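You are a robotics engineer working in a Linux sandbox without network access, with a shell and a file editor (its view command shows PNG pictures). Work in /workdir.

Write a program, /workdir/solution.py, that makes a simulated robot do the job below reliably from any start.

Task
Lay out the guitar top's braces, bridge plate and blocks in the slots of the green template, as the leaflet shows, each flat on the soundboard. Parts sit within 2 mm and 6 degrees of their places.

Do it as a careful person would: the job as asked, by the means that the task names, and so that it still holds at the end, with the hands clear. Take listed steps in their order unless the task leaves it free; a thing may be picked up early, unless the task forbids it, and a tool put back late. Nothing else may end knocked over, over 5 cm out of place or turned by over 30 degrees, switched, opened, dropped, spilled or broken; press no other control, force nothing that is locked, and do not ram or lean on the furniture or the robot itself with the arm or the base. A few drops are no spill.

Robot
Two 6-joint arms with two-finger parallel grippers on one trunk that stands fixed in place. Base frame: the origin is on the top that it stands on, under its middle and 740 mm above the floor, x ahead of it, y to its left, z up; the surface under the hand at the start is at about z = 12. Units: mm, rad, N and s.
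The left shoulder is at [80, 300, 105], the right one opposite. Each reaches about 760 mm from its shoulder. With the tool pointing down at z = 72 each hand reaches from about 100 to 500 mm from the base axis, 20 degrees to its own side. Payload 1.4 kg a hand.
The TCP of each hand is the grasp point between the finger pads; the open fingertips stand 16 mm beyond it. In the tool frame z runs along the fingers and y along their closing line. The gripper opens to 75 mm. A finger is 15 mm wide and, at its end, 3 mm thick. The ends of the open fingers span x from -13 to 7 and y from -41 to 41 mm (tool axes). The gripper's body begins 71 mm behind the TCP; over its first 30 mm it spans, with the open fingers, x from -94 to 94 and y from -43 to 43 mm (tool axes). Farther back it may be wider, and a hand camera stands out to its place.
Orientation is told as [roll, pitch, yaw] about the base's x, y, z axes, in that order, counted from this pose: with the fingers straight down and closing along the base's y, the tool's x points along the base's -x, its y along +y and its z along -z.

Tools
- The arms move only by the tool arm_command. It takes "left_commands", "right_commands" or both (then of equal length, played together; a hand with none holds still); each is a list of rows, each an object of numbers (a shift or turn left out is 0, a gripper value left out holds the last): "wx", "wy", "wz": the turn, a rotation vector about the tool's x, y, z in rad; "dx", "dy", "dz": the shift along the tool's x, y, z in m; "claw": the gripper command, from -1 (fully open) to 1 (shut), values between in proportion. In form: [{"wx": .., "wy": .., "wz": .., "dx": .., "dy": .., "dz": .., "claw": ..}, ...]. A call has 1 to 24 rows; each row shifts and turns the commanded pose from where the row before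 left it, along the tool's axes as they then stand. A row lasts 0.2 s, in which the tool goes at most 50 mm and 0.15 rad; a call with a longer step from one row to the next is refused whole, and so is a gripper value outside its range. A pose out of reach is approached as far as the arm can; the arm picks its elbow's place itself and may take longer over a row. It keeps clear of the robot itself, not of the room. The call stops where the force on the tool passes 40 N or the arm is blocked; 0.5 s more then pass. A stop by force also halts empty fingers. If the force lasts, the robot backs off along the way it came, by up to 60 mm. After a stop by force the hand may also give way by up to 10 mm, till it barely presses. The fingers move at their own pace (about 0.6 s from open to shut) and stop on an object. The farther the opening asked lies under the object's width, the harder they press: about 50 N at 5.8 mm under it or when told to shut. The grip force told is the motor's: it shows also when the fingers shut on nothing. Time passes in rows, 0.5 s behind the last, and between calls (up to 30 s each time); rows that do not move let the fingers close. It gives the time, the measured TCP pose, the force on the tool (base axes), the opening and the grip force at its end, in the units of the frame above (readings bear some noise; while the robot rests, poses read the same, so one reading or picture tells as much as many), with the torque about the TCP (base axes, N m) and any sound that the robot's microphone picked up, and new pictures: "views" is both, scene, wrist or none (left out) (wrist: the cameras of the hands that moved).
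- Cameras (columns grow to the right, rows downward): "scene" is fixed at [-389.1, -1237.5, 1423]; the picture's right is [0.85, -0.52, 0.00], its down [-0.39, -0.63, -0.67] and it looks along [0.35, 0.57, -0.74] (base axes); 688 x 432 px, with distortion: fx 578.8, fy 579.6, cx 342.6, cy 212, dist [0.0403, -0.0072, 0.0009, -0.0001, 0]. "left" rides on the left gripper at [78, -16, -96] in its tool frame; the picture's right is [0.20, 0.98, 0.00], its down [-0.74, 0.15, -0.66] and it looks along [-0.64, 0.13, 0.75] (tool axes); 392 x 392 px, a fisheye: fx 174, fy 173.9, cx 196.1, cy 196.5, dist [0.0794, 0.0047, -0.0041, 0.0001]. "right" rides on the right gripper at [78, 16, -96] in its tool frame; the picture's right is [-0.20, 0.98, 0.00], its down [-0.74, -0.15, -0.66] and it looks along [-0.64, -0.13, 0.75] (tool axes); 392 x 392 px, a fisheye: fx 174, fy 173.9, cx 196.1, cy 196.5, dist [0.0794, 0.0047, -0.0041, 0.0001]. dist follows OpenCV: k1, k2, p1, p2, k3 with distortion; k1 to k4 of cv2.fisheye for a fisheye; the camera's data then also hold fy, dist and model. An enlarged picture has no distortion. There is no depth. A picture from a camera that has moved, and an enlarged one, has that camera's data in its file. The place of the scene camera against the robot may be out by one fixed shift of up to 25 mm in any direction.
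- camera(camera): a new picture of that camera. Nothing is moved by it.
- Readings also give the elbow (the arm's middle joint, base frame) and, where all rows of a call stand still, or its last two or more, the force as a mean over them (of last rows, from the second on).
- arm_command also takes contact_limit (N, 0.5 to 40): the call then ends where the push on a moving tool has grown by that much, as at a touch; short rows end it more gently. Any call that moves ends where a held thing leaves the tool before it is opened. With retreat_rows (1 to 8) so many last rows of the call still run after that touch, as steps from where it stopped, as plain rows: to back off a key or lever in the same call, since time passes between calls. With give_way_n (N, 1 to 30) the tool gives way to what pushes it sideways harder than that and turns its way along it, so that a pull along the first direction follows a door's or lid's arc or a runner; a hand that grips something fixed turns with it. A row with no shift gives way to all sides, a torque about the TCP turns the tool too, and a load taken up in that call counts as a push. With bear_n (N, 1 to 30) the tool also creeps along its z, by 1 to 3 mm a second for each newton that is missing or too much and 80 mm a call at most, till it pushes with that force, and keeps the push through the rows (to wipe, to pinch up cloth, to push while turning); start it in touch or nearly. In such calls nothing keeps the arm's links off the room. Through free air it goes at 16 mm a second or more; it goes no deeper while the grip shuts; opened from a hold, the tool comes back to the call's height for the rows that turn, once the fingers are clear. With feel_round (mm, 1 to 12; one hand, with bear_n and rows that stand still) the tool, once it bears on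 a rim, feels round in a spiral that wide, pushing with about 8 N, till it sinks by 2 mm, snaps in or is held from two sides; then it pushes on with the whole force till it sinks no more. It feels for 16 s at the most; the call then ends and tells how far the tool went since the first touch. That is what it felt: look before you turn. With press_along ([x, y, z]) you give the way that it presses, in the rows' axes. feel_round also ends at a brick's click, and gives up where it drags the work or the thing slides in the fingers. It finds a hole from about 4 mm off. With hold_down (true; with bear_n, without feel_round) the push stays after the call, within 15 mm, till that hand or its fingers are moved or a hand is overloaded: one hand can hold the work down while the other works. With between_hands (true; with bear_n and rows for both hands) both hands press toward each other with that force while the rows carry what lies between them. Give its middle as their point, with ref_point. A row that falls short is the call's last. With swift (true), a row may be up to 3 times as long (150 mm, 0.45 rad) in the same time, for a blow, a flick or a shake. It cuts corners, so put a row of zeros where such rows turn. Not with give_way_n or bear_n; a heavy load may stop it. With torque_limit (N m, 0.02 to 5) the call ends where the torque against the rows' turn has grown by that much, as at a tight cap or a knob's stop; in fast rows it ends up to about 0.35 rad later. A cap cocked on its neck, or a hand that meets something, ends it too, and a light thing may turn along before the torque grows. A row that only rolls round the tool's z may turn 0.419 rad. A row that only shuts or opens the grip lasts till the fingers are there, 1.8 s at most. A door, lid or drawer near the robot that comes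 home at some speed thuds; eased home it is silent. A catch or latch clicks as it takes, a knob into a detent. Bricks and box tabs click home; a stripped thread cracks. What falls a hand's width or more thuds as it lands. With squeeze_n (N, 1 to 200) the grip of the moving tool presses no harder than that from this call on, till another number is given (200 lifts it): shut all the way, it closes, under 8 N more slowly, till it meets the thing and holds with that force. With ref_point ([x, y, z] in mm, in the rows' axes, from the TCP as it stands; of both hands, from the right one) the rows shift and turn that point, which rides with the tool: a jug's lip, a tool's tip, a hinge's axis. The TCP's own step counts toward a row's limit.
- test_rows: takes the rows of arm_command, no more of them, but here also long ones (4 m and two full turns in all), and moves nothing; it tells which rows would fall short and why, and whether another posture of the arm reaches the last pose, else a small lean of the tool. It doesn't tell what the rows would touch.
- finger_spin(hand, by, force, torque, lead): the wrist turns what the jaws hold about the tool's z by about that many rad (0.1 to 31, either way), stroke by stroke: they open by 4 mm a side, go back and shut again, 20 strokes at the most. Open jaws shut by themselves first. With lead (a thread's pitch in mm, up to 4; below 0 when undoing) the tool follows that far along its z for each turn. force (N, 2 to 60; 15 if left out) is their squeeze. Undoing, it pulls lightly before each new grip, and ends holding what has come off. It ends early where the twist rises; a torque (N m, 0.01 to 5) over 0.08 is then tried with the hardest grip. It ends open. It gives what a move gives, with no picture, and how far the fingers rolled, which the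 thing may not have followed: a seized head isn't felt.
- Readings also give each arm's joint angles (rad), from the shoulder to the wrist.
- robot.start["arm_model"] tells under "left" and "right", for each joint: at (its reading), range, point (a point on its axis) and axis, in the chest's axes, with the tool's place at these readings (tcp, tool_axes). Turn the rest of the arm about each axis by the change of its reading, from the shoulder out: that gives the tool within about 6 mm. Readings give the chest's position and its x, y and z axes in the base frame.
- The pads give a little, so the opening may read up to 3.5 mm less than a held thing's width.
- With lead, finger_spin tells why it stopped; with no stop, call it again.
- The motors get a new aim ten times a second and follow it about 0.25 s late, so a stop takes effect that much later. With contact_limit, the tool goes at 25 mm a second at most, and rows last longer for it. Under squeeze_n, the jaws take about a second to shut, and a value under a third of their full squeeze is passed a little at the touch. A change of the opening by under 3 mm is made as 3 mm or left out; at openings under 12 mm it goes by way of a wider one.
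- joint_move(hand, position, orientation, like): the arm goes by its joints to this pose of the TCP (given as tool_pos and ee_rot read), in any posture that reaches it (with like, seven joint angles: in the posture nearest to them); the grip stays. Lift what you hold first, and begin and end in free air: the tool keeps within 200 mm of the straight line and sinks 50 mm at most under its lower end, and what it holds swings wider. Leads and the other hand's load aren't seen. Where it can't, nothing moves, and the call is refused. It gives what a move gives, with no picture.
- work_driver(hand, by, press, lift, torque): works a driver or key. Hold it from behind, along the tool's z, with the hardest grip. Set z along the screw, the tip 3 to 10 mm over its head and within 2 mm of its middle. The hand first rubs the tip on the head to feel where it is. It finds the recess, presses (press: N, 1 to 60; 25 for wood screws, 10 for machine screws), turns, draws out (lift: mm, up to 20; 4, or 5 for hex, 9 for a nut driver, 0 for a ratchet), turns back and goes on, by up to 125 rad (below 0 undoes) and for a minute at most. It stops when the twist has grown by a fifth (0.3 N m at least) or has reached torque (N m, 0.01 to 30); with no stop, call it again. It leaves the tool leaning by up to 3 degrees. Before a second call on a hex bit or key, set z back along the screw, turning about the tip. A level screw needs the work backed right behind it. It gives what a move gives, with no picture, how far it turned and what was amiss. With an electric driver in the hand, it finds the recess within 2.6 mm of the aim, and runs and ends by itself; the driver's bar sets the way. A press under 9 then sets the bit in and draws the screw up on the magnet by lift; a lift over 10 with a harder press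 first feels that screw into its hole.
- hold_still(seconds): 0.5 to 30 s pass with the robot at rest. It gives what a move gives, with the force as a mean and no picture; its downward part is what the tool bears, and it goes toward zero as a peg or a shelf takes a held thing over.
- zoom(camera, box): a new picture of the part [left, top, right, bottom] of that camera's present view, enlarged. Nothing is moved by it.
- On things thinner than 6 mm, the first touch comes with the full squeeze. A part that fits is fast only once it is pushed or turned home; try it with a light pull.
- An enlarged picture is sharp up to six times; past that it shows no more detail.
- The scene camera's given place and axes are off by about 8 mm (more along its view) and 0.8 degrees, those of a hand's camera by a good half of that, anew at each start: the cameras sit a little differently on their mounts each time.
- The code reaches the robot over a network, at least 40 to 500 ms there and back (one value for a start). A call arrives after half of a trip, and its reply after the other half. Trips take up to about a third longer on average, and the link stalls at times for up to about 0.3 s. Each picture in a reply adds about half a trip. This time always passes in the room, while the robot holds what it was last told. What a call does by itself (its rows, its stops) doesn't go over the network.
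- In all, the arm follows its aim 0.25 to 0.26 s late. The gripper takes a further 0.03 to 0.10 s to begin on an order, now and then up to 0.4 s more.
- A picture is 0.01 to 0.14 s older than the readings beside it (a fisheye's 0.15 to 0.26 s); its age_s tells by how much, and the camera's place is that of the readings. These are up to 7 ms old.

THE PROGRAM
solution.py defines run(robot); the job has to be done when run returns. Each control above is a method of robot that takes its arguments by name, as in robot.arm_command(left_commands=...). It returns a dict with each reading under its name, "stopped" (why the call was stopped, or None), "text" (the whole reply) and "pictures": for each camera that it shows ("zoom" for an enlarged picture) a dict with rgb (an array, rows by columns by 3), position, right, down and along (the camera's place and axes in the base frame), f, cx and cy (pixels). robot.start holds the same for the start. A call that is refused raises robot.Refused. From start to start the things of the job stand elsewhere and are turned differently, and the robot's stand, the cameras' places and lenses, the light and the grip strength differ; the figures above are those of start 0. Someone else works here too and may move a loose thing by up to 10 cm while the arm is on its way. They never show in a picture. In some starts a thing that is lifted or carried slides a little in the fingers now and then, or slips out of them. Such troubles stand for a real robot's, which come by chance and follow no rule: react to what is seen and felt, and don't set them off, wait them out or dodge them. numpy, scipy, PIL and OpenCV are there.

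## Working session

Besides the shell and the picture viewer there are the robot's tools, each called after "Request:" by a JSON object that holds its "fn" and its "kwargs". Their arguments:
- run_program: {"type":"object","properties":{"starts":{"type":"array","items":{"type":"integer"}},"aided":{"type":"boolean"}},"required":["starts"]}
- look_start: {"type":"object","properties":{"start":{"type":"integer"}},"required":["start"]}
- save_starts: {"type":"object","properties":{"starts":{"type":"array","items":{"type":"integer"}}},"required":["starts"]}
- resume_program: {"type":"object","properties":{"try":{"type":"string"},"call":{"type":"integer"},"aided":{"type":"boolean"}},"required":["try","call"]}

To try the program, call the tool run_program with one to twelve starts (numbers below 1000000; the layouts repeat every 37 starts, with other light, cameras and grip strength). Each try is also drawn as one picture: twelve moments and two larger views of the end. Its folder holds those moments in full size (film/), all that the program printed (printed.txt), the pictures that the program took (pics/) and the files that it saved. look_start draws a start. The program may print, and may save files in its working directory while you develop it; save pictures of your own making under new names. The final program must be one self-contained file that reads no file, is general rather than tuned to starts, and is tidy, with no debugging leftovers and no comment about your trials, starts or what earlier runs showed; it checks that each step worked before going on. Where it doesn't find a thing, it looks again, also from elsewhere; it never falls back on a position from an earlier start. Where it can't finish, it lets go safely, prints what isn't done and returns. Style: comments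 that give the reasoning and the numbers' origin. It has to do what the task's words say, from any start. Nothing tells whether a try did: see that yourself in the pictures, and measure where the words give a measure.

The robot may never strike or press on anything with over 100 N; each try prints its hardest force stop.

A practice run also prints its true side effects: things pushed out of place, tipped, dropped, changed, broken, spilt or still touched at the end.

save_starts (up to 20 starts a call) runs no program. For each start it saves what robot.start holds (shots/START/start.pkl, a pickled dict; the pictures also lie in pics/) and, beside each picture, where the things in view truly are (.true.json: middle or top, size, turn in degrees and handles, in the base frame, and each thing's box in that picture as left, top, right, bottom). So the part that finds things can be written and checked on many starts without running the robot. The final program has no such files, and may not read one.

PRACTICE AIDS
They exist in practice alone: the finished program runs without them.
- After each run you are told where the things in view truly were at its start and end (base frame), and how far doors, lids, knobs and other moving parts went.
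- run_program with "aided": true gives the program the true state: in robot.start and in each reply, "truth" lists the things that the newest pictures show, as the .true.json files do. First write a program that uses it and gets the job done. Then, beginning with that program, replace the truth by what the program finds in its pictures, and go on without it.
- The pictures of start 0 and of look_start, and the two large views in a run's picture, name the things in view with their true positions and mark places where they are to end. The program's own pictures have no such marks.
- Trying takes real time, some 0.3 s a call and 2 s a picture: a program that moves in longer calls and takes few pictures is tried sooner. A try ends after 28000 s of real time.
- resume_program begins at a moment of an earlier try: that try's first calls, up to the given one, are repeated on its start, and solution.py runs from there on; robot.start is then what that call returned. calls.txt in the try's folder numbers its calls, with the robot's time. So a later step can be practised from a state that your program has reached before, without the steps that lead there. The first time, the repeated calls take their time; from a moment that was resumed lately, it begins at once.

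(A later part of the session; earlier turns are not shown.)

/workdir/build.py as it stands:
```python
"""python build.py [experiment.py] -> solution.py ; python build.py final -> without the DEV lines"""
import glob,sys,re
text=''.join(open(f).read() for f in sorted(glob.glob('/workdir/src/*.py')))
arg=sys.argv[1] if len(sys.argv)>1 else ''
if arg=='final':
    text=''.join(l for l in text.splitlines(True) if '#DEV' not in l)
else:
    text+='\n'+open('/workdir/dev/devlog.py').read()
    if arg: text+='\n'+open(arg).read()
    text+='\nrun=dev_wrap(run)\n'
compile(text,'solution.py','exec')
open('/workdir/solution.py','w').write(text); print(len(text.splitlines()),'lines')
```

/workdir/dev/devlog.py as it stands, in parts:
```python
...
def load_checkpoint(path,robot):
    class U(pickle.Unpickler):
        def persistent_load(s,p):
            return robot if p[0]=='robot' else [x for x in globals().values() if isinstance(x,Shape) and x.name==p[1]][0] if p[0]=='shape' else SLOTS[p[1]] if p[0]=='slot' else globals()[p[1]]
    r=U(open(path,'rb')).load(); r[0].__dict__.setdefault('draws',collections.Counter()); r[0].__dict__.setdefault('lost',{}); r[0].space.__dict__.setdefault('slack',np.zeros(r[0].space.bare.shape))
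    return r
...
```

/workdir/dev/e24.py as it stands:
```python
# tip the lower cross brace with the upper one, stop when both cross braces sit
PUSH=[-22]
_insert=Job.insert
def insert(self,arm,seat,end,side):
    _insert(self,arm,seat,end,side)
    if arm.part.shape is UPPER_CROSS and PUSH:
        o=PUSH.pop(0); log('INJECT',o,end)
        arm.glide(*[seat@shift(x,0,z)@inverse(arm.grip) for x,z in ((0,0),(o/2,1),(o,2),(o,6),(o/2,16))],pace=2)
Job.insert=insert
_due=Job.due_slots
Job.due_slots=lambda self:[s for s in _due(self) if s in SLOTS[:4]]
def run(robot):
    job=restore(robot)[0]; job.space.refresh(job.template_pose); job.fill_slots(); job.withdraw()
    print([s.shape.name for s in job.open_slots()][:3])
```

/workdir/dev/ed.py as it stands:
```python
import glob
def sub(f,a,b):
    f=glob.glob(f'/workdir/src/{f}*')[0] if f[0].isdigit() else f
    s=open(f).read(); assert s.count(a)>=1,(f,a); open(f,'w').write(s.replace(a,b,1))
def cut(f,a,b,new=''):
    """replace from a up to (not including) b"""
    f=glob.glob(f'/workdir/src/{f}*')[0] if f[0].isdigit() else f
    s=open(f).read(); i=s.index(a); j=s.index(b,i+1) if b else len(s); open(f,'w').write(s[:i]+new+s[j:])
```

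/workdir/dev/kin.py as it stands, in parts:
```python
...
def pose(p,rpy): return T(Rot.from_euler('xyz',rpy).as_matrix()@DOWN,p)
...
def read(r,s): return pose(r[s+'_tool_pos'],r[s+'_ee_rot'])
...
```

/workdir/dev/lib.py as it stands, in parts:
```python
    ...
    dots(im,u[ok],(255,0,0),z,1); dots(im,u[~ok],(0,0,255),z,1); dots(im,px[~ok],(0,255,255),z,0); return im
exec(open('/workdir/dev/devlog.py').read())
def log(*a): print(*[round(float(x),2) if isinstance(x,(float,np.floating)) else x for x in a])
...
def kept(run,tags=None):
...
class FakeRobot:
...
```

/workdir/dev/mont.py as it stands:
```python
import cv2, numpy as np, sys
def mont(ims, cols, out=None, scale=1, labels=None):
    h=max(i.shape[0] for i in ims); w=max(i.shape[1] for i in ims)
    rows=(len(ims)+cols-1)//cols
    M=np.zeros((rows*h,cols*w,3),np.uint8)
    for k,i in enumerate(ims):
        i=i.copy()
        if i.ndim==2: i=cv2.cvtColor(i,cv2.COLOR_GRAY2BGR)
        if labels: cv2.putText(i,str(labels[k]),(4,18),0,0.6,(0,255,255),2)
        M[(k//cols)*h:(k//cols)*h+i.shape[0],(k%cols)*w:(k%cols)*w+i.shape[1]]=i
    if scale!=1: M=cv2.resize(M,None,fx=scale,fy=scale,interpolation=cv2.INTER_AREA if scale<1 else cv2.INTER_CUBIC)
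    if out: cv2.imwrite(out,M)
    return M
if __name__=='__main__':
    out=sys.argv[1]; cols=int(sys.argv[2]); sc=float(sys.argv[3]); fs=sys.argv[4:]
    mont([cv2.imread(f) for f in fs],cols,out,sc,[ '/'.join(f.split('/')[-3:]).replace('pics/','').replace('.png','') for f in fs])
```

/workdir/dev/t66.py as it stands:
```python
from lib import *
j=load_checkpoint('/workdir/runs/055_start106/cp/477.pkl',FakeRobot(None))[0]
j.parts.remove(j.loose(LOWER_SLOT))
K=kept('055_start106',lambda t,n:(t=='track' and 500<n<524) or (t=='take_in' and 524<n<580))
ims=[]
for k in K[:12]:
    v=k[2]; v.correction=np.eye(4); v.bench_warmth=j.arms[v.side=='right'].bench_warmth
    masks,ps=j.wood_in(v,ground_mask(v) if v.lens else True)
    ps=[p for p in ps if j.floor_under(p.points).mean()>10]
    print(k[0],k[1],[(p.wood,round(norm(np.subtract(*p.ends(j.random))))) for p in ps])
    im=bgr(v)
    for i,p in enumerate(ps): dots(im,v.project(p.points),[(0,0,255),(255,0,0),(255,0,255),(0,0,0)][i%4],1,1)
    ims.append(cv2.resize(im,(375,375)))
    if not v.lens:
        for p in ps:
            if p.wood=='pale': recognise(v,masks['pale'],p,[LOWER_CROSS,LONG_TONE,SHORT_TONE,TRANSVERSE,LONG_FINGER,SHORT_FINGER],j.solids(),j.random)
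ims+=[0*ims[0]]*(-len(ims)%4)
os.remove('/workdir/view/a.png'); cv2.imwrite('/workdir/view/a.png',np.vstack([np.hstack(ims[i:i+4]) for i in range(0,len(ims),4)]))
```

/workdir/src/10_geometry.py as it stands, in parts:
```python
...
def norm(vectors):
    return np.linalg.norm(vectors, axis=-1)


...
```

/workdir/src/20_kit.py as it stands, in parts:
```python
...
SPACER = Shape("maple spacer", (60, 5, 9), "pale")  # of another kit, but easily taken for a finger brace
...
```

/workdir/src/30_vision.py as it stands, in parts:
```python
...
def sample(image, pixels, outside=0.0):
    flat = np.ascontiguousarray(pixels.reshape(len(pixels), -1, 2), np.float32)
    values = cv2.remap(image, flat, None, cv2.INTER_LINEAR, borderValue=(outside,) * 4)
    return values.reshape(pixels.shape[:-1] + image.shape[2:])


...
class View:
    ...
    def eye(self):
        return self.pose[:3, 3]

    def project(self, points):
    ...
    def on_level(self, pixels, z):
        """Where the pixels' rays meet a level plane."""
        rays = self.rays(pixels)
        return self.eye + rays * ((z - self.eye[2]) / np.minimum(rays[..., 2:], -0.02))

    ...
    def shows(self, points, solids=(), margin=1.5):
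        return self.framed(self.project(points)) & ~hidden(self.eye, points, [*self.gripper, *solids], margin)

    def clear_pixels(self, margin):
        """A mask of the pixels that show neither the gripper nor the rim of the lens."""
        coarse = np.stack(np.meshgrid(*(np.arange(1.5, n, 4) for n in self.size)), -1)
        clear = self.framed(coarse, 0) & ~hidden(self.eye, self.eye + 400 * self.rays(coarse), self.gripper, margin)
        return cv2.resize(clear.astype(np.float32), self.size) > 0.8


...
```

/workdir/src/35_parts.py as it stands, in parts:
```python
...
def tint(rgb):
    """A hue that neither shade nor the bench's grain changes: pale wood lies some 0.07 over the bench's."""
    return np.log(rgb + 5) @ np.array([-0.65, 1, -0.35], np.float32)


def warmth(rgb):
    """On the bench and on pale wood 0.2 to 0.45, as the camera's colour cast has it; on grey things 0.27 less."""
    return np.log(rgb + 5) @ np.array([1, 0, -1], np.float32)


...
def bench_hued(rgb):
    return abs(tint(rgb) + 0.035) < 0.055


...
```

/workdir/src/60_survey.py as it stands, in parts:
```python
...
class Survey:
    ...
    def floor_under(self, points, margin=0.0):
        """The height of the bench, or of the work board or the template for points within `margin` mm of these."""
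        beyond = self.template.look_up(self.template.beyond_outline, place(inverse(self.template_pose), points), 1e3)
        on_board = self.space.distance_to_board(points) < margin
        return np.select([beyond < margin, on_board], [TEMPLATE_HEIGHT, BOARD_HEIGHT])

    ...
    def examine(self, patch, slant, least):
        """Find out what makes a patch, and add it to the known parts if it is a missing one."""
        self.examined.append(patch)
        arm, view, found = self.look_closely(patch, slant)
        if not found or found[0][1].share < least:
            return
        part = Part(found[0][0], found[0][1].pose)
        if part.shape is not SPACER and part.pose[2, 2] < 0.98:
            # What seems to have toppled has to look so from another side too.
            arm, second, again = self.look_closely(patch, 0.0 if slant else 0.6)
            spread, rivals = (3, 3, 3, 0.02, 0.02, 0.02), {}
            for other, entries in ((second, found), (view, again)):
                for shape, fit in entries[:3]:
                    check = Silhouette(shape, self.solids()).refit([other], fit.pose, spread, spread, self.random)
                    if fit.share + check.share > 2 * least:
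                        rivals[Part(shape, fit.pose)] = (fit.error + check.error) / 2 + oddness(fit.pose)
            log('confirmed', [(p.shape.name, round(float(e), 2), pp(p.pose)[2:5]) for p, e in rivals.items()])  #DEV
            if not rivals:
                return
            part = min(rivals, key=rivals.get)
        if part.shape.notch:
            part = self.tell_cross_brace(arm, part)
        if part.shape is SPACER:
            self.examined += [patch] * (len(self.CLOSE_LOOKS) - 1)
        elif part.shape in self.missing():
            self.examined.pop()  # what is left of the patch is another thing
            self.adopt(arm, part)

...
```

View /workdir/view/a.png

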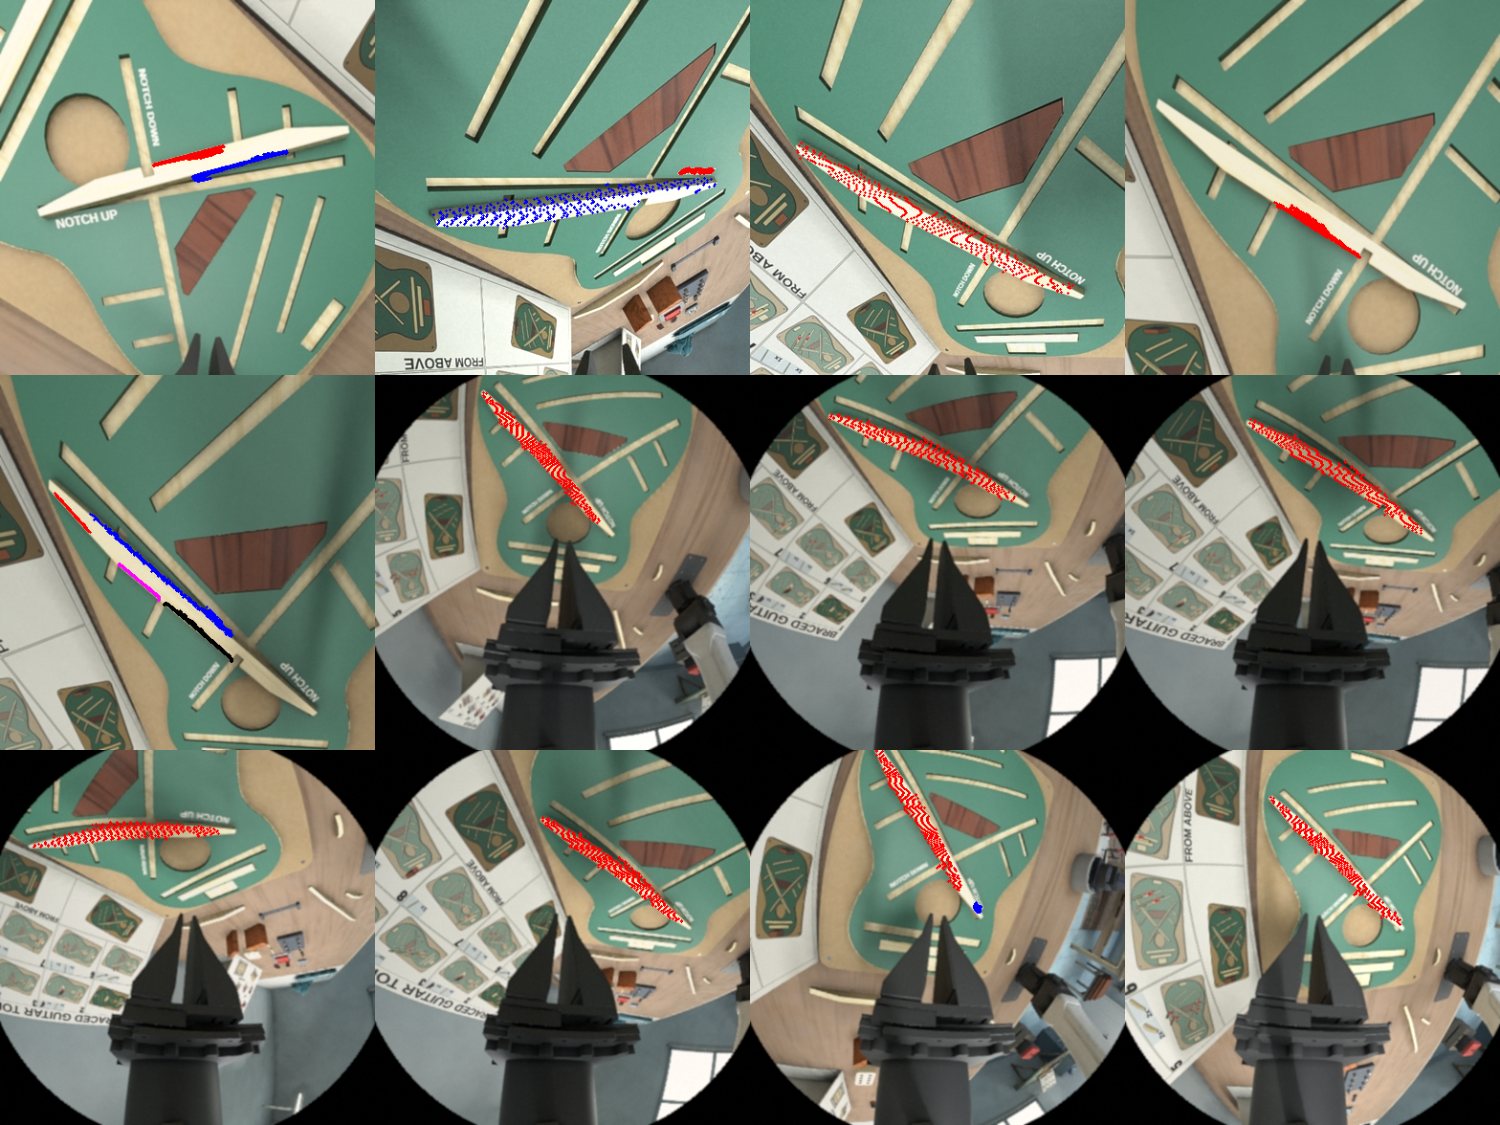

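```bash
cd /workdir/dev; cat > t67.py <<'E'
from lib import *
j=load_checkpoint('/workdir/runs/055_start106/cp/477.pkl',FakeRobot(None))[0]
K=kept('055_start106',lambda t,n:(t=='track' and 500<n<524))
for k in K:
    v=k[2]; v.bench_warmth=j.arms[v.side=='right'].bench_warmth
    rgb=cv2.GaussianBlur(v.rgb,(0,0),1.3); hue,warm=tint(rgb),warmth(rgb)
    bench=v.clear_pixels(2)&(warm>v.bench_warmth-0.14)&bench_hued(rgb)
    pixels=np.stack(np.meshgrid(*map(np.arange,v.size)),-1); fl=j.floor_under(v.on_level(pixels,12),5)
    c=v.project(np.array([[392+a*.766,101-a*.643,27.] for a in (-70,0,30,60)])); s=sample(rgb,c)
    print(k[1],v.side,round(v.bench_warmth,2),'bench share',bench.mean().round(2),np.median(hue[bench]).round(3),np.median(warm[bench]).round(2),'| off board',(bench&(fl==0)).mean().round(2),np.median(hue[bench&(fl==0)]).round(3),'| bar',tint(s).round(3),warmth(s).round(2),s[1].round())
E
python t67.py 2>/dev/null
```

```text
506 left 0.33 bench share 0.22 -0.0 0.38 | off board 0.06 -0.036 | bar [0.01 0.03 0.03 0.01] [0.08 0.15 0.14 0.1 ] [254. 248. 217.]
512 right 0.28 bench share 0.13 -0.023 0.28 | off board 0.08 -0.027 | bar [0.   0.03 0.03 0.02] [0.01 0.07 0.08 0.04] [255. 255. 236.]
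515 right 0.28 bench share 0.08 0.008 0.33 | off board 0.03 -0.025 | bar [0.01 0.03 0.03 0.02] [0.04 0.1  0.09 0.06] [250. 250. 226.]
520 left 0.33 bench share 0.13 0.002 0.39 | off board 0.02 -0.043 | bar [0.01 0.03 0.03 0.03] [0.11 0.24 0.21 0.14] [239. 228. 188.]
523 left 0.33 bench share 0.11 0.004 0.4 | off board 0.03 0.001 | bar [0.04 0.04 0.03 0.03] [0.28 0.29 0.24 0.2 ] [226. 211. 167.]
```

```bash
cd /workdir/dev; grep -n bench_warmth ../src/*; cat > t68.py <<'E'
from lib import *
for run in ['049_start73','049_start75','049_start76','049_start77','049_start78','049_start79','049_start80','048_start57','048_start58','048_start59','047_start45','047_start46']:
    d='/workdir/runs/'+run
    if not os.path.isdir(d+'/my') or not os.path.exists(d+'/kept.pkl'): print(run,'none'); continue
    cps=sorted(int(os.path.basename(c)[:-4]) for c in glob.glob(d+'/cp/*.pkl'))
    j=load_checkpoint(f'{d}/cp/{cps[0]}.pkl',FakeRobot(None))[0]
    K=kept(run,('sweep','recognise','take_in')); out=[]
    for arm in j.arms:
        cells=j.space.cells; around=cells[(norm(cells-arm.linkage.foot)<500)&(cells[...,0]>0)]
        col=np.vstack([sample(k[2].rgb,k[2].project(around))[k[2].shows(around)] for k in K if k[0]=='sweep' and k[2].side==arm.side])
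        h0=np.median(tint(col[bench_hued(col)])); hs={'recognise':[],'take_in':[]}
        for k in K:
            v=k[2]
            if k[0]!='sweep' and v.side==arm.side:
                rgb=cv2.GaussianBlur(v.rgb,(0,0),1.3); b=v.clear_pixels(2)&(warmth(rgb)>arm.bench_warmth-0.14)&bench_hued(rgb)
                if b.mean()>0.1: hs[k[0]].append(np.median(tint(rgb)[b])-h0)
        out.append((round(float(h0),3),*[(np.percentile(h,[0,50,90,100])*1000).round().astype(int).tolist() if h else [] for h in hs.values()]))
    print(run,*out)
E
python t68.py 2>&1 | cut -c1-200
```

```text
../src/30_vision.py:76:        self.bench_warmth = arm.bench_warmth
../src/35_parts.py:35:    bench = clear & (warm > view.bench_warmth - 0.14) & bench_hued(rgb)
../src/35_parts.py:36:    usual_hue, usual_warmth = -0.04, view.bench_warmth
../src/40_arm.py:27:        self.bench_warmth = 0.3  # how warm its camera shows the bench's colour
../src/50_space.py:34:    warm = warmth(np.maximum(rgb, rgb[..., [1, 1, 2]])) > view.bench_warmth - 0.14  # half way to wall, floor and paper
../src/60_survey.py:101:        arm.bench_warmth = np.median([arm.bench_warmth, *warmth(colours[bench_hued(colours)])])
049_start73 none
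049_start75 (-0.038, [-13, -7, -1, 1], [-18, -7, -4, -3]) (-0.021, [-8, -5, -2, -2], [-2, -1, 0, 2])
049_start76 (-0.03, [-8, -4, -1, 0], [-3, -2, -1, 0]) (-0.026, [-12, -6, -3, 0], [-8, -2, 1, 2])
Traceback (most recent call last):
  File "/workdir/dev/t68.py", line 6, in <module>
    j=load_checkpoint(f'{d}/cp/{cps[0]}.pkl',FakeRobot(None))[0]
                                ~~~^^^
IndexError: list index out of range
```

```bash
cd /workdir/dev; for d in ../runs/0[2-5]*; do [ -f $d/kept.pkl ] && [ -d $d/my ] && ls $d/cp/*.pkl >/dev/null 2>&1 && echo -n "$(basename $d) "; done; echo; python - <<'E'
s=open('t68.py').read()
s=s.replace(s[s.index("for run in ["):s.index(":\n    d=")],"for run in [os.path.basename(d) for d in sorted(glob.glob('/workdir/runs/04[0789]_*'))[::-1] if glob.glob(d+'/cp/*.pkl') and os.path.isdir(d+'/my') and os.path.exists(d+'/kept.pkl')][:16]")
open('t68.py','w').write(s)
E
python t68.py 2>&1 | cut -c1-200
```

```text
020_start0 020_start7 021_start0 021_start7 022_start0 022_start7 023_start0 024_start0 024_start7 025_start11 025_start18 026_start11 026_start18 027_start1 027_start15 027_start23 027_start33 028_start10 028_start12 028_start13 028_start14 028_start16 028_start17 028_start2 028_start20 028_start21 028_start6 028_start8 028_start9 030_start22 030_start24 030_start27 030_start33 031_start33 033_start23 033_start26 033_start27 033_start28 033_start29 033_start30 033_start31 033_start34 033_start35 033_start36 035_start31 036_start23 039_start23 040_start37 047_start45 047_start46 047_start52 048_start58 048_start61 048_start62 048_start70 048_start72 049_start101 049_start105 049_start108 049_start75 049_start76 049_start78 049_start81 051_start106 051_start82 052_start106 053_start106 054_start106 055_start106 
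049_start81 (-0.055, [-15, -12, -8, -6], [-5, -2, -1, -1]) (-0.044, [-16, -7, -1, 2], [-6, -3, -1, 9])
049_start78 (-0.047, [-2, 3, 5, 6], [-6, -4, -2, 0]) (-0.024, [2, 7, 10, 10], [-3, 0, 2, 3])
049_start76 (-0.03, [-8, -4, -1, 0], [-3, -2, -1, 0]) (-0.026, [-12, -6, -3, 0], [-8, -2, 1, 2])
049_start75 (-0.038, [-13, -7, -1, 1], [-18, -7, -4, -3]) (-0.021, [-8, -5, -2, -2], [-2, -1, 0, 2])
049_start108 (-0.043, [-8, -1, 1, 3], [-5, -2, 0, 1]) (-0.047, [-10, -8, -6, -4], [-8, -3, 7, 34])
049_start105 (-0.052, [-5, 1, 4, 5], [-3, -2, 0, 1]) (-0.061, [-7, -5, -2, 0], [-8, -5, -4, -3])
049_start101 (-0.064, [-6, -3, -1, -1], [-4, -3, -1, -1]) (-0.058, [-12, -4, 1, 2], [-4, -2, -1, 0])
048_start72 (-0.052, [-6, -3, 0, 0], [-5, -3, -2, 0]) (-0.046, [-10, -9, -7, -7], [-12, -8, -5, -3])
048_start70 (-0.043, [-11, -3, 1, 2], [-6, -4, -2, -2]) (-0.036, [0, 1, 2, 3], [-5, -3, -1, 0])
048_start62 (-0.035, [-11, -3, -1, 0], [-7, -2, -1, 0]) (-0.026, [-15, -11, -7, -7], [-11, -4, 0, 2])
048_start61 (-0.041, [-10, -6, -4, 2], [-11, -5, -2, -1]) (-0.05, [-13, -7, -1, -1], [-7, -4, -3, -2])
048_start58 (-0.033, [-13, -9, -7, -5], [-9, -5, -2, -1]) (-0.046, [-10, -5, -2, -1], [-4, -3, -1, 0])
047_start52 (-0.033, [-14, -8, -3, -3], [-7, -3, -2, -1]) (-0.037, [-13, -10, -8, -7], [-12, -4, 0, 0])
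047_start46 (-0.028, [-5, -2, 0, 0], [-3, -1, -1, 0]) (-0.029, [-8, -3, 2, 2], [-6, -3, -1, 1])
047_start45 (-0.044, [-7, -5, -3, -2], [-6, -4, -2, -2]) (-0.022, [-9, -5, -4, -4], [-5, -2, -1, 2])
040_start37 (-0.039, [-1, 0, 2, 3], [-2, -2, -1, 0]) (-0.039, [-7, -5, -1, 0], [-4, -2, 1, 2])
```

```bash
cd /workdir; PYTHONPATH=dev python - <<'E'
from ed import *
sub('30','self.bench_warmth = arm.bench_warmth','self.bench_hue, self.bench_warmth = arm.bench_hue, arm.bench_warmth')
sub('35','''    usual_hue, usual_warmth = -0.04, view.bench_warmth
    if bench.mean() > 0.1:
        usual_hue, usual_warmth = np.median(hue[bench]), np.median(warm[bench])
''','''    usual_hue, usual_warmth = view.bench_hue, view.bench_warmth
    if bench.mean() > 0.1:  # the work board may pass for the bench, but its hue lies half way to pale wood's
        usual_hue, usual_warmth = min(np.median(hue[bench]), usual_hue + 0.005), np.median(warm[bench])
''')
sub('40',"self.bench_warmth = 0.3  # how warm its camera shows the bench's colour","self.bench_hue, self.bench_warmth = -0.04, 0.3  # the bench's colour as its camera shows it")
sub('60','''        arm.bench_warmth = np.median([arm.bench_warmth, *warmth(colours[bench_hued(colours)])])
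''','''        bench = colours[bench_hued(colours)]
        if len(bench):
            arm.bench_hue, arm.bench_warmth = np.median(tint(bench)), np.median(warmth(bench))
''')
sub('/workdir/dev/devlog.py',"r[0].__dict__.setdefault('lost',{});","r[0].__dict__.setdefault('lost',{}); [a.__dict__.setdefault('bench_hue',-0.035) for a in r[0].arms];")
sub('/workdir/dev/t66.py',"v.correction=np.eye(4);","v.correction=np.eye(4); v.bench_hue=-0.035;")
E
sed -n '/def wood_in/,/def take_in/p' src/60_survey.py | tail -12; cd dev; python t66.py | cut -c1-230 | head -16; cd ..; sed -n 3p runs/055_start106/cp/index.txt
```

```text
            for part in self.parts:
                new[new] = ~hidden(view.eye, bottom[new], [part.solid], 2 if part.slot else 4)
            seeds = distance_transform_edt(new) > np.maximum(1, 1.2 / mm_per_pixel) * pinned  # less slivers at edges
            masks[wood][wooden & ~new] = 0.5
            if seeds.any():  # a patch is followed 6 mm into the wood that belongs there, and across slots
                near = distance_transform_edt(distance_transform_edt(~seeds) * mm_per_pixel < 20) * mm_per_pixel > 14
                near |= seeds
                patches += patches_in(view, wood, wooden & near & (plain | pinned), floors * pinned)
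        return masks, [patch for patch in patches if self.within_reach(patch.middle)
                       and (pinned or np.median(self.space.distance_to_board(patch.points)) > 7)]

    def take_in(self, view):
track 506 [('pale', 256), ('pale', 57)]
recognise pale [391.  98.  26.] 256 [('lower cross brace', 1.04, 0.92, [22.6, 90.2, 0.6])]
recognise pale [314. 151.  26.] 57 [('short finger brace', 2.81, 0.52, [33.6, 20.8, -9.4]), ('short finger brace', 2.76, 0.54, [33.7, 22.4, -12.0]), ('short finger brace', 2.52, 0.52, [42.1, 151.4, 15.7])]
track 512 [('pale', 50), ('pale', 277)]
recognise pale [303. 142.  26.] 50 [('long finger brace', 2.47, 0.6, [42.0, 54.4, -5.0]), ('long finger brace', 2.61, 0.52, [45.9, 120.1, 10.7]), ('long finger brace', 2.62, 0.53, [43.1, 75.2, -7.5])]
recognise pale [413.  74.  26.] 277 [('lower cross brace', 1.07, 0.88, [22.6, 90.2, -0.1]), ('lower cross brace', 2.94, 0.49, [16.5, 0.5, 0.8])]
track 515 [('pale', 267)]
recognise pale [400.  88.  26.] 267 [('lower cross brace', 1.52, 0.88, [10.4, -0.5, 0.4]), ('lower cross brace', 1.59, 0.82, [20.8, 90.1, -0.2])]
track 520 [('pale', 243)]
recognise pale [407.  87.  26.] 243 [('lower cross brace', 1.4, 0.85, [25.5, 89.0, 0.1]), ('lower cross brace', 1.54, 0.84, [24.7, 70.5, -1.1]), ('lower cross brace', 2.18, 0.68, [32.0, 45.9, -0.2])]
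track 523 [('pale', 253)]
recognise pale [408.  83.  26.] 253 [('lower cross brace', 1.16, 0.91, [23.6, 94.5, -1.0]), ('lower cross brace', 1.18, 0.89, [24.0, 92.9, -1.8]), ('lower cross brace', 1.24, 0.9, [24.5, 93.5, -2.9])]
take_in 525 [('pale', 244)]
take_in 527 [('pale', 255)]
take_in 530 [('pale', 251)]
take_in 533 [('pale', 253)]
477 1067.7 134.2 106.0
```

```bash
cd /workdir; PYTHONPATH=dev python - <<'E'
from ed import *
cut('60','            if seeds.any():  # a patch is followed','                patches += patches_in','''            if seeds.any():  # a patch is followed 6 mm into the wood that belongs there, and across the slots
                span = 14 * pinned
                around = distance_transform_edt(~seeds) * mm_per_pixel < 6 + span
                near = distance_transform_edt(around) * mm_per_pixel > span
''')
sub('60','''        if part.shape is not SPACER and part.pose[2, 2] < 0.98:
            # What seems to have toppled has to look so from another side too.''','''        if part.shape is not SPACER and (part.pose[2, 2] < 0.98 or patch.floor > 1):
            # What seems to have toppled, or to lie on the work board, has to look so from another side too.''')
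E
python build.py dev/e24.py; grep -n ' 1067.7 ' runs/055_start106/calls.txt; sed -i 's/PUSH=\[-22\]/PUSH=[]/' dev/e24.py; python build.py dev/e24.py
```

```text
2696 lines
474:474 1067.7 s arm_command
2696 lines
```

Request:
{"fn": "resume_program", "kwargs": {"try": "055_start106", "call": 474}}

```text
start 106: the program ran to its end; ended at 1683 s after 267 calls; force stops 0; side effects: none; picture: runs/056_start106/film.png
truly, at the start (base frame, mm): lower cross brace middle [350.0, 331.0, 8.0], turned -5.0 degrees; upper cross brace middle [446.0, -157.0, 8.0], turned 179.0 degrees; transverse bar middle [439.0, 373.0, 8.0], turned -3.0 degrees; flat brace middle [245.0, 457.0, 7.0], turned -4.0 degrees; long tone bar middle [231.0, -201.0, 7.0], turned 3.0 degrees; short tone bar middle [482.0, -330.0, 7.0], turned -4.0 degrees; long finger brace middle [97.0, 463.0, 6.0], turned 145.0 degrees; short finger brace middle [149.0, 257.0, 6.0], turned 93.0 degrees; long finger brace middle [375.0, -241.0, 6.0], turned -95.0 degrees; short finger brace middle [533.0, -211.0, 6.0], turned -73.0 degrees; bridge plate middle [419.0, -247.0, 10.0], turned 0.0 degrees; neck block middle [361.0, 497.0, 29.0], turned 111.0 degrees; end block middle [432.0, 496.0, 33.0], turned -45.0 degrees; leaflet middle [624.0, 103.0, 133.0], turned -86.0 degrees; pole piece middle [299.0, 625.0, 19.0], turned -90.0 degrees; maple spacer middle [359.0, 635.0, 5.0], turned -87.0 degrees
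truly, at the end (base frame, mm): lower cross brace middle [382.0, 92.0, 23.0], turned -45.0 degrees; upper cross brace middle [326.0, 92.0, 23.0], turned -135.0 degrees; transverse bar middle [439.0, 373.0, 8.0], turned -3.0 degrees; flat brace middle [354.0, 257.0, 18.0], turned 0.0 degrees; long tone bar middle [231.0, -201.0, 7.0], turned 3.0 degrees; short tone bar middle [482.0, -330.0, 7.0], turned -4.0 degrees; long finger brace middle [97.0, 463.0, 6.0], turned 145.0 degrees; short finger brace middle [149.0, 257.0, 6.0], turned 93.0 degrees; short finger brace middle [533.0, -211.0, 6.0], turned -73.0 degrees; bridge plate middle [355.0, 61.0, 17.0], turned -90.0 degrees; neck block middle [361.0, 497.0, 29.0], turned 111.0 degrees; end block middle [432.0, 496.0, 33.0], turned -45.0 degrees; maple spacer middle [359.0, 635.0, 5.0], turned -87.0 degrees
The lower cross brace has to be set upright.
Setback with the lower cross brace: the fingers missed the lower cross brace.
The lower cross brace has to be set upright.
Setback with the lower cross brace: the fingers missed the lower cross brace.
The lower cross brace has to be set upright.
The lower cross brace has to be set upright.
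Setback with the lower cross brace: the left arm was stopped: the part has left the hand.
The lower cross brace has to be set upright.
['long finger brace', 'short finger brace', 'long finger brace']
```

```bash
cd /workdir; grep -E 'INJECT|OFF|INSPECT|SETBACK|=====|plan|shut|STOP|Trace|recognise|notch|confirmed|floor at' runs/056_start106/log.txt | cut -c1-190 | head -70
```

```text
[477] ===== 2 lower cross brace [376.3 90.7 17.9 -49.6 -0. -44.8]
[478] plan handover lower cross brace 734 -6.35 left [76.6 -12.5 8. 90. 0. 175. ] [-1. 0. 16. 180. 0. -0.] [209. -9.4 86. -45. 0. 169.7]
[488] floor at 21.49 part 21.93 [19.] rise 2.49 planned 10.5 False
[490] shut 0.0 [0. 1.4 -0.8 -0.1 -0.1 -0.1]
[490] SETBACK the fingers missed the lower cross brace
[499] INSPECT lower cross brace 2 [0.3 3.1 4.1]
[505] INSPECT lower cross brace 3 [0.5 11.6 7.8]
[505] ===== 2 lower cross brace [376.5 89.1 18.5 -59.3 0. -44.8]
[506] plan handover lower cross brace 650 -6.24 right [-80.2 -13.3 8. 90. 0. 165. ] [3.8 0. 16.6 180. -10. 180. ] [309.4 43.6 81.8 -45. 0. 25.7]
[516] floor at 24.48 part 19.62 [12. 19.] rise 3.0 planned 10.52 False
[527] shut 0.0 [1. -1.4 0.6 0.2 0.1 0.2]
[527] SETBACK the fingers missed the lower cross brace
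[539] INSPECT lower cross brace 2 [0.4 5.7 6.5]
[544] INSPECT lower cross brace 3 [0.3 11.7 8.2]
[544] ===== 2 lower cross brace [376.3 89.2 18.4 -60.2 -0.1 -44.8]
[545] plan relay lower cross brace inf 129.85 right False 1.85 [-0.4 -13.9 9.4 96. 0.5 175. ] 16.0 [151. -157.9 4. -90. 0. 7.2]
[559] floor at 19.78 part 19.08 [19.] rise 0.78 planned 14.17 False
[561] shut 14.9 [-0.3 -1. -1.2 0.2 -0.4 -0.2]
[573] ===== 2 lower cross brace [149.5 -154.4 6.3 -90. 0. 7.1]
[574] plan handover lower cross brace 1395 -7.21 left [53.1 -13. 8. -90. 0. 10. ] [-5.1 0. 16.7 180. -15. -0. ] [225.2 34.7 96.1 -45. 0. 154.3]
[584] floor at 3.61 part 2.79 [0.] rise 0.21 planned 2.79 True
[591] shut 14.9 [-0. -2.4 -0.2 0.1 0.2 -0.6]
[592] STOPPED stopped in row 8 (left hand): the held thing left the tool; the commanded pose is now the measured one
[592] SETBACK the left arm was stopped: the part has left the hand
[603] recognise pale [171. -170. 7.] 285 [('lower cross brace', 1.34, 0.9, [4.5, 79.5, 1.9]), ('lower cross brace', 1.42, 0.85, [2.3, 117.0, -0.6]), ('lower cross brace', 1.43, 0.8, [5.2, 83
[606] recognise pale [138. -174. 7.] 284 [('lower cross brace', 0.34, 0.99, [7.3, 90.0, -0.1]), ('lower cross brace', 2.62, 0.59, [5.7, -0.1, -0.3])]
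[606] confirmed [('lower cross brace', 1.62, array([4.5, 79.5, 1.9])), ('lower cross brace', 1.93, array([2.3, 117. , -0.6])), ('lower cross brace', 1.7, array([5.2, 83.8, 0.7])), ('lower cr
[607] notch [1.34 0.04 0.03 -0.01] [154.8 -165.7 4.9 90.1 -0.2 7.3]
[607] ===== 2 lower cross brace [154.7 -164.5 7.3 90. -0.1 7.5]
[608] plan handover lower cross brace 188 -7.13 right [55.1 12.6 8. -90. 0. 170. ] [-1. 0. 16. 180. 0. -0.] [264.4 118.1 94.2 45. -0. -170.9]
[618] floor at 2.13 part 1.11 [0.] rise 1.01 planned 1.13 True
[624] shut 14.9 [1.5 -0.2 0.5 -0. 0.3 -0.3]
[636] shut 7.3 [0.4 -0. 1.3 -0.1 0. -0.2]
[655] ===== 2 lower cross brace [189.3 609.8 1. 0. 0. 136.2]
[656] plan direct lower cross brace 0.79 left [-21. 0. 22.5 180. 0. 180. ]
[668] floor at 0.76 part 0.36 [0.] rise 0.4 planned 6.79 True
[670] shut 6.9 [-1.2 -1.1 -0.9 0.1 -0.2 0.1]
[689] OFF lower cross brace [-1. 0.6 -1.3] [-5.2 3.1 -1.2] tips 7.41
[698] INSPECT lower cross brace 2 [0.5 0.5 0.6]
[698] ===== 3 upper cross brace [129.8 500.8 0.7 0. 0. 120. ]
[699] plan direct upper cross brace 0.17 left [-11.1 0. 21.5 180. 10. 180. ]
[711] floor at 1.96 part 0.31 [0.] rise 1.65 planned 6.74 True
[713] shut 6.9 [-0.2 0.9 -0.9 -0.3 -0.1 -0.1]
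[727] OFF upper cross brace [-0. 0. -0.6] [-3.1 3.4 2.3] tips 7.34
[737] INSPECT upper cross brace 2 [0.2 0.5 0.8]
[743] INSPECT lower cross brace 2 [1. 0.3 1.2]
```

```bash
cd /workdir; cp -r src dev/src_057
python build.py final; awk 'length>120' solution.py | wc -l; cp solution.py dev/final_057.py; python build.py; rm -rf runs/0[0-3]*/cp runs/0[0-3]*/my; df -h . | tail -1
```

```text
2539 lines
0
2681 lines
/dev/vda        252G   11G   71G  13% /
```

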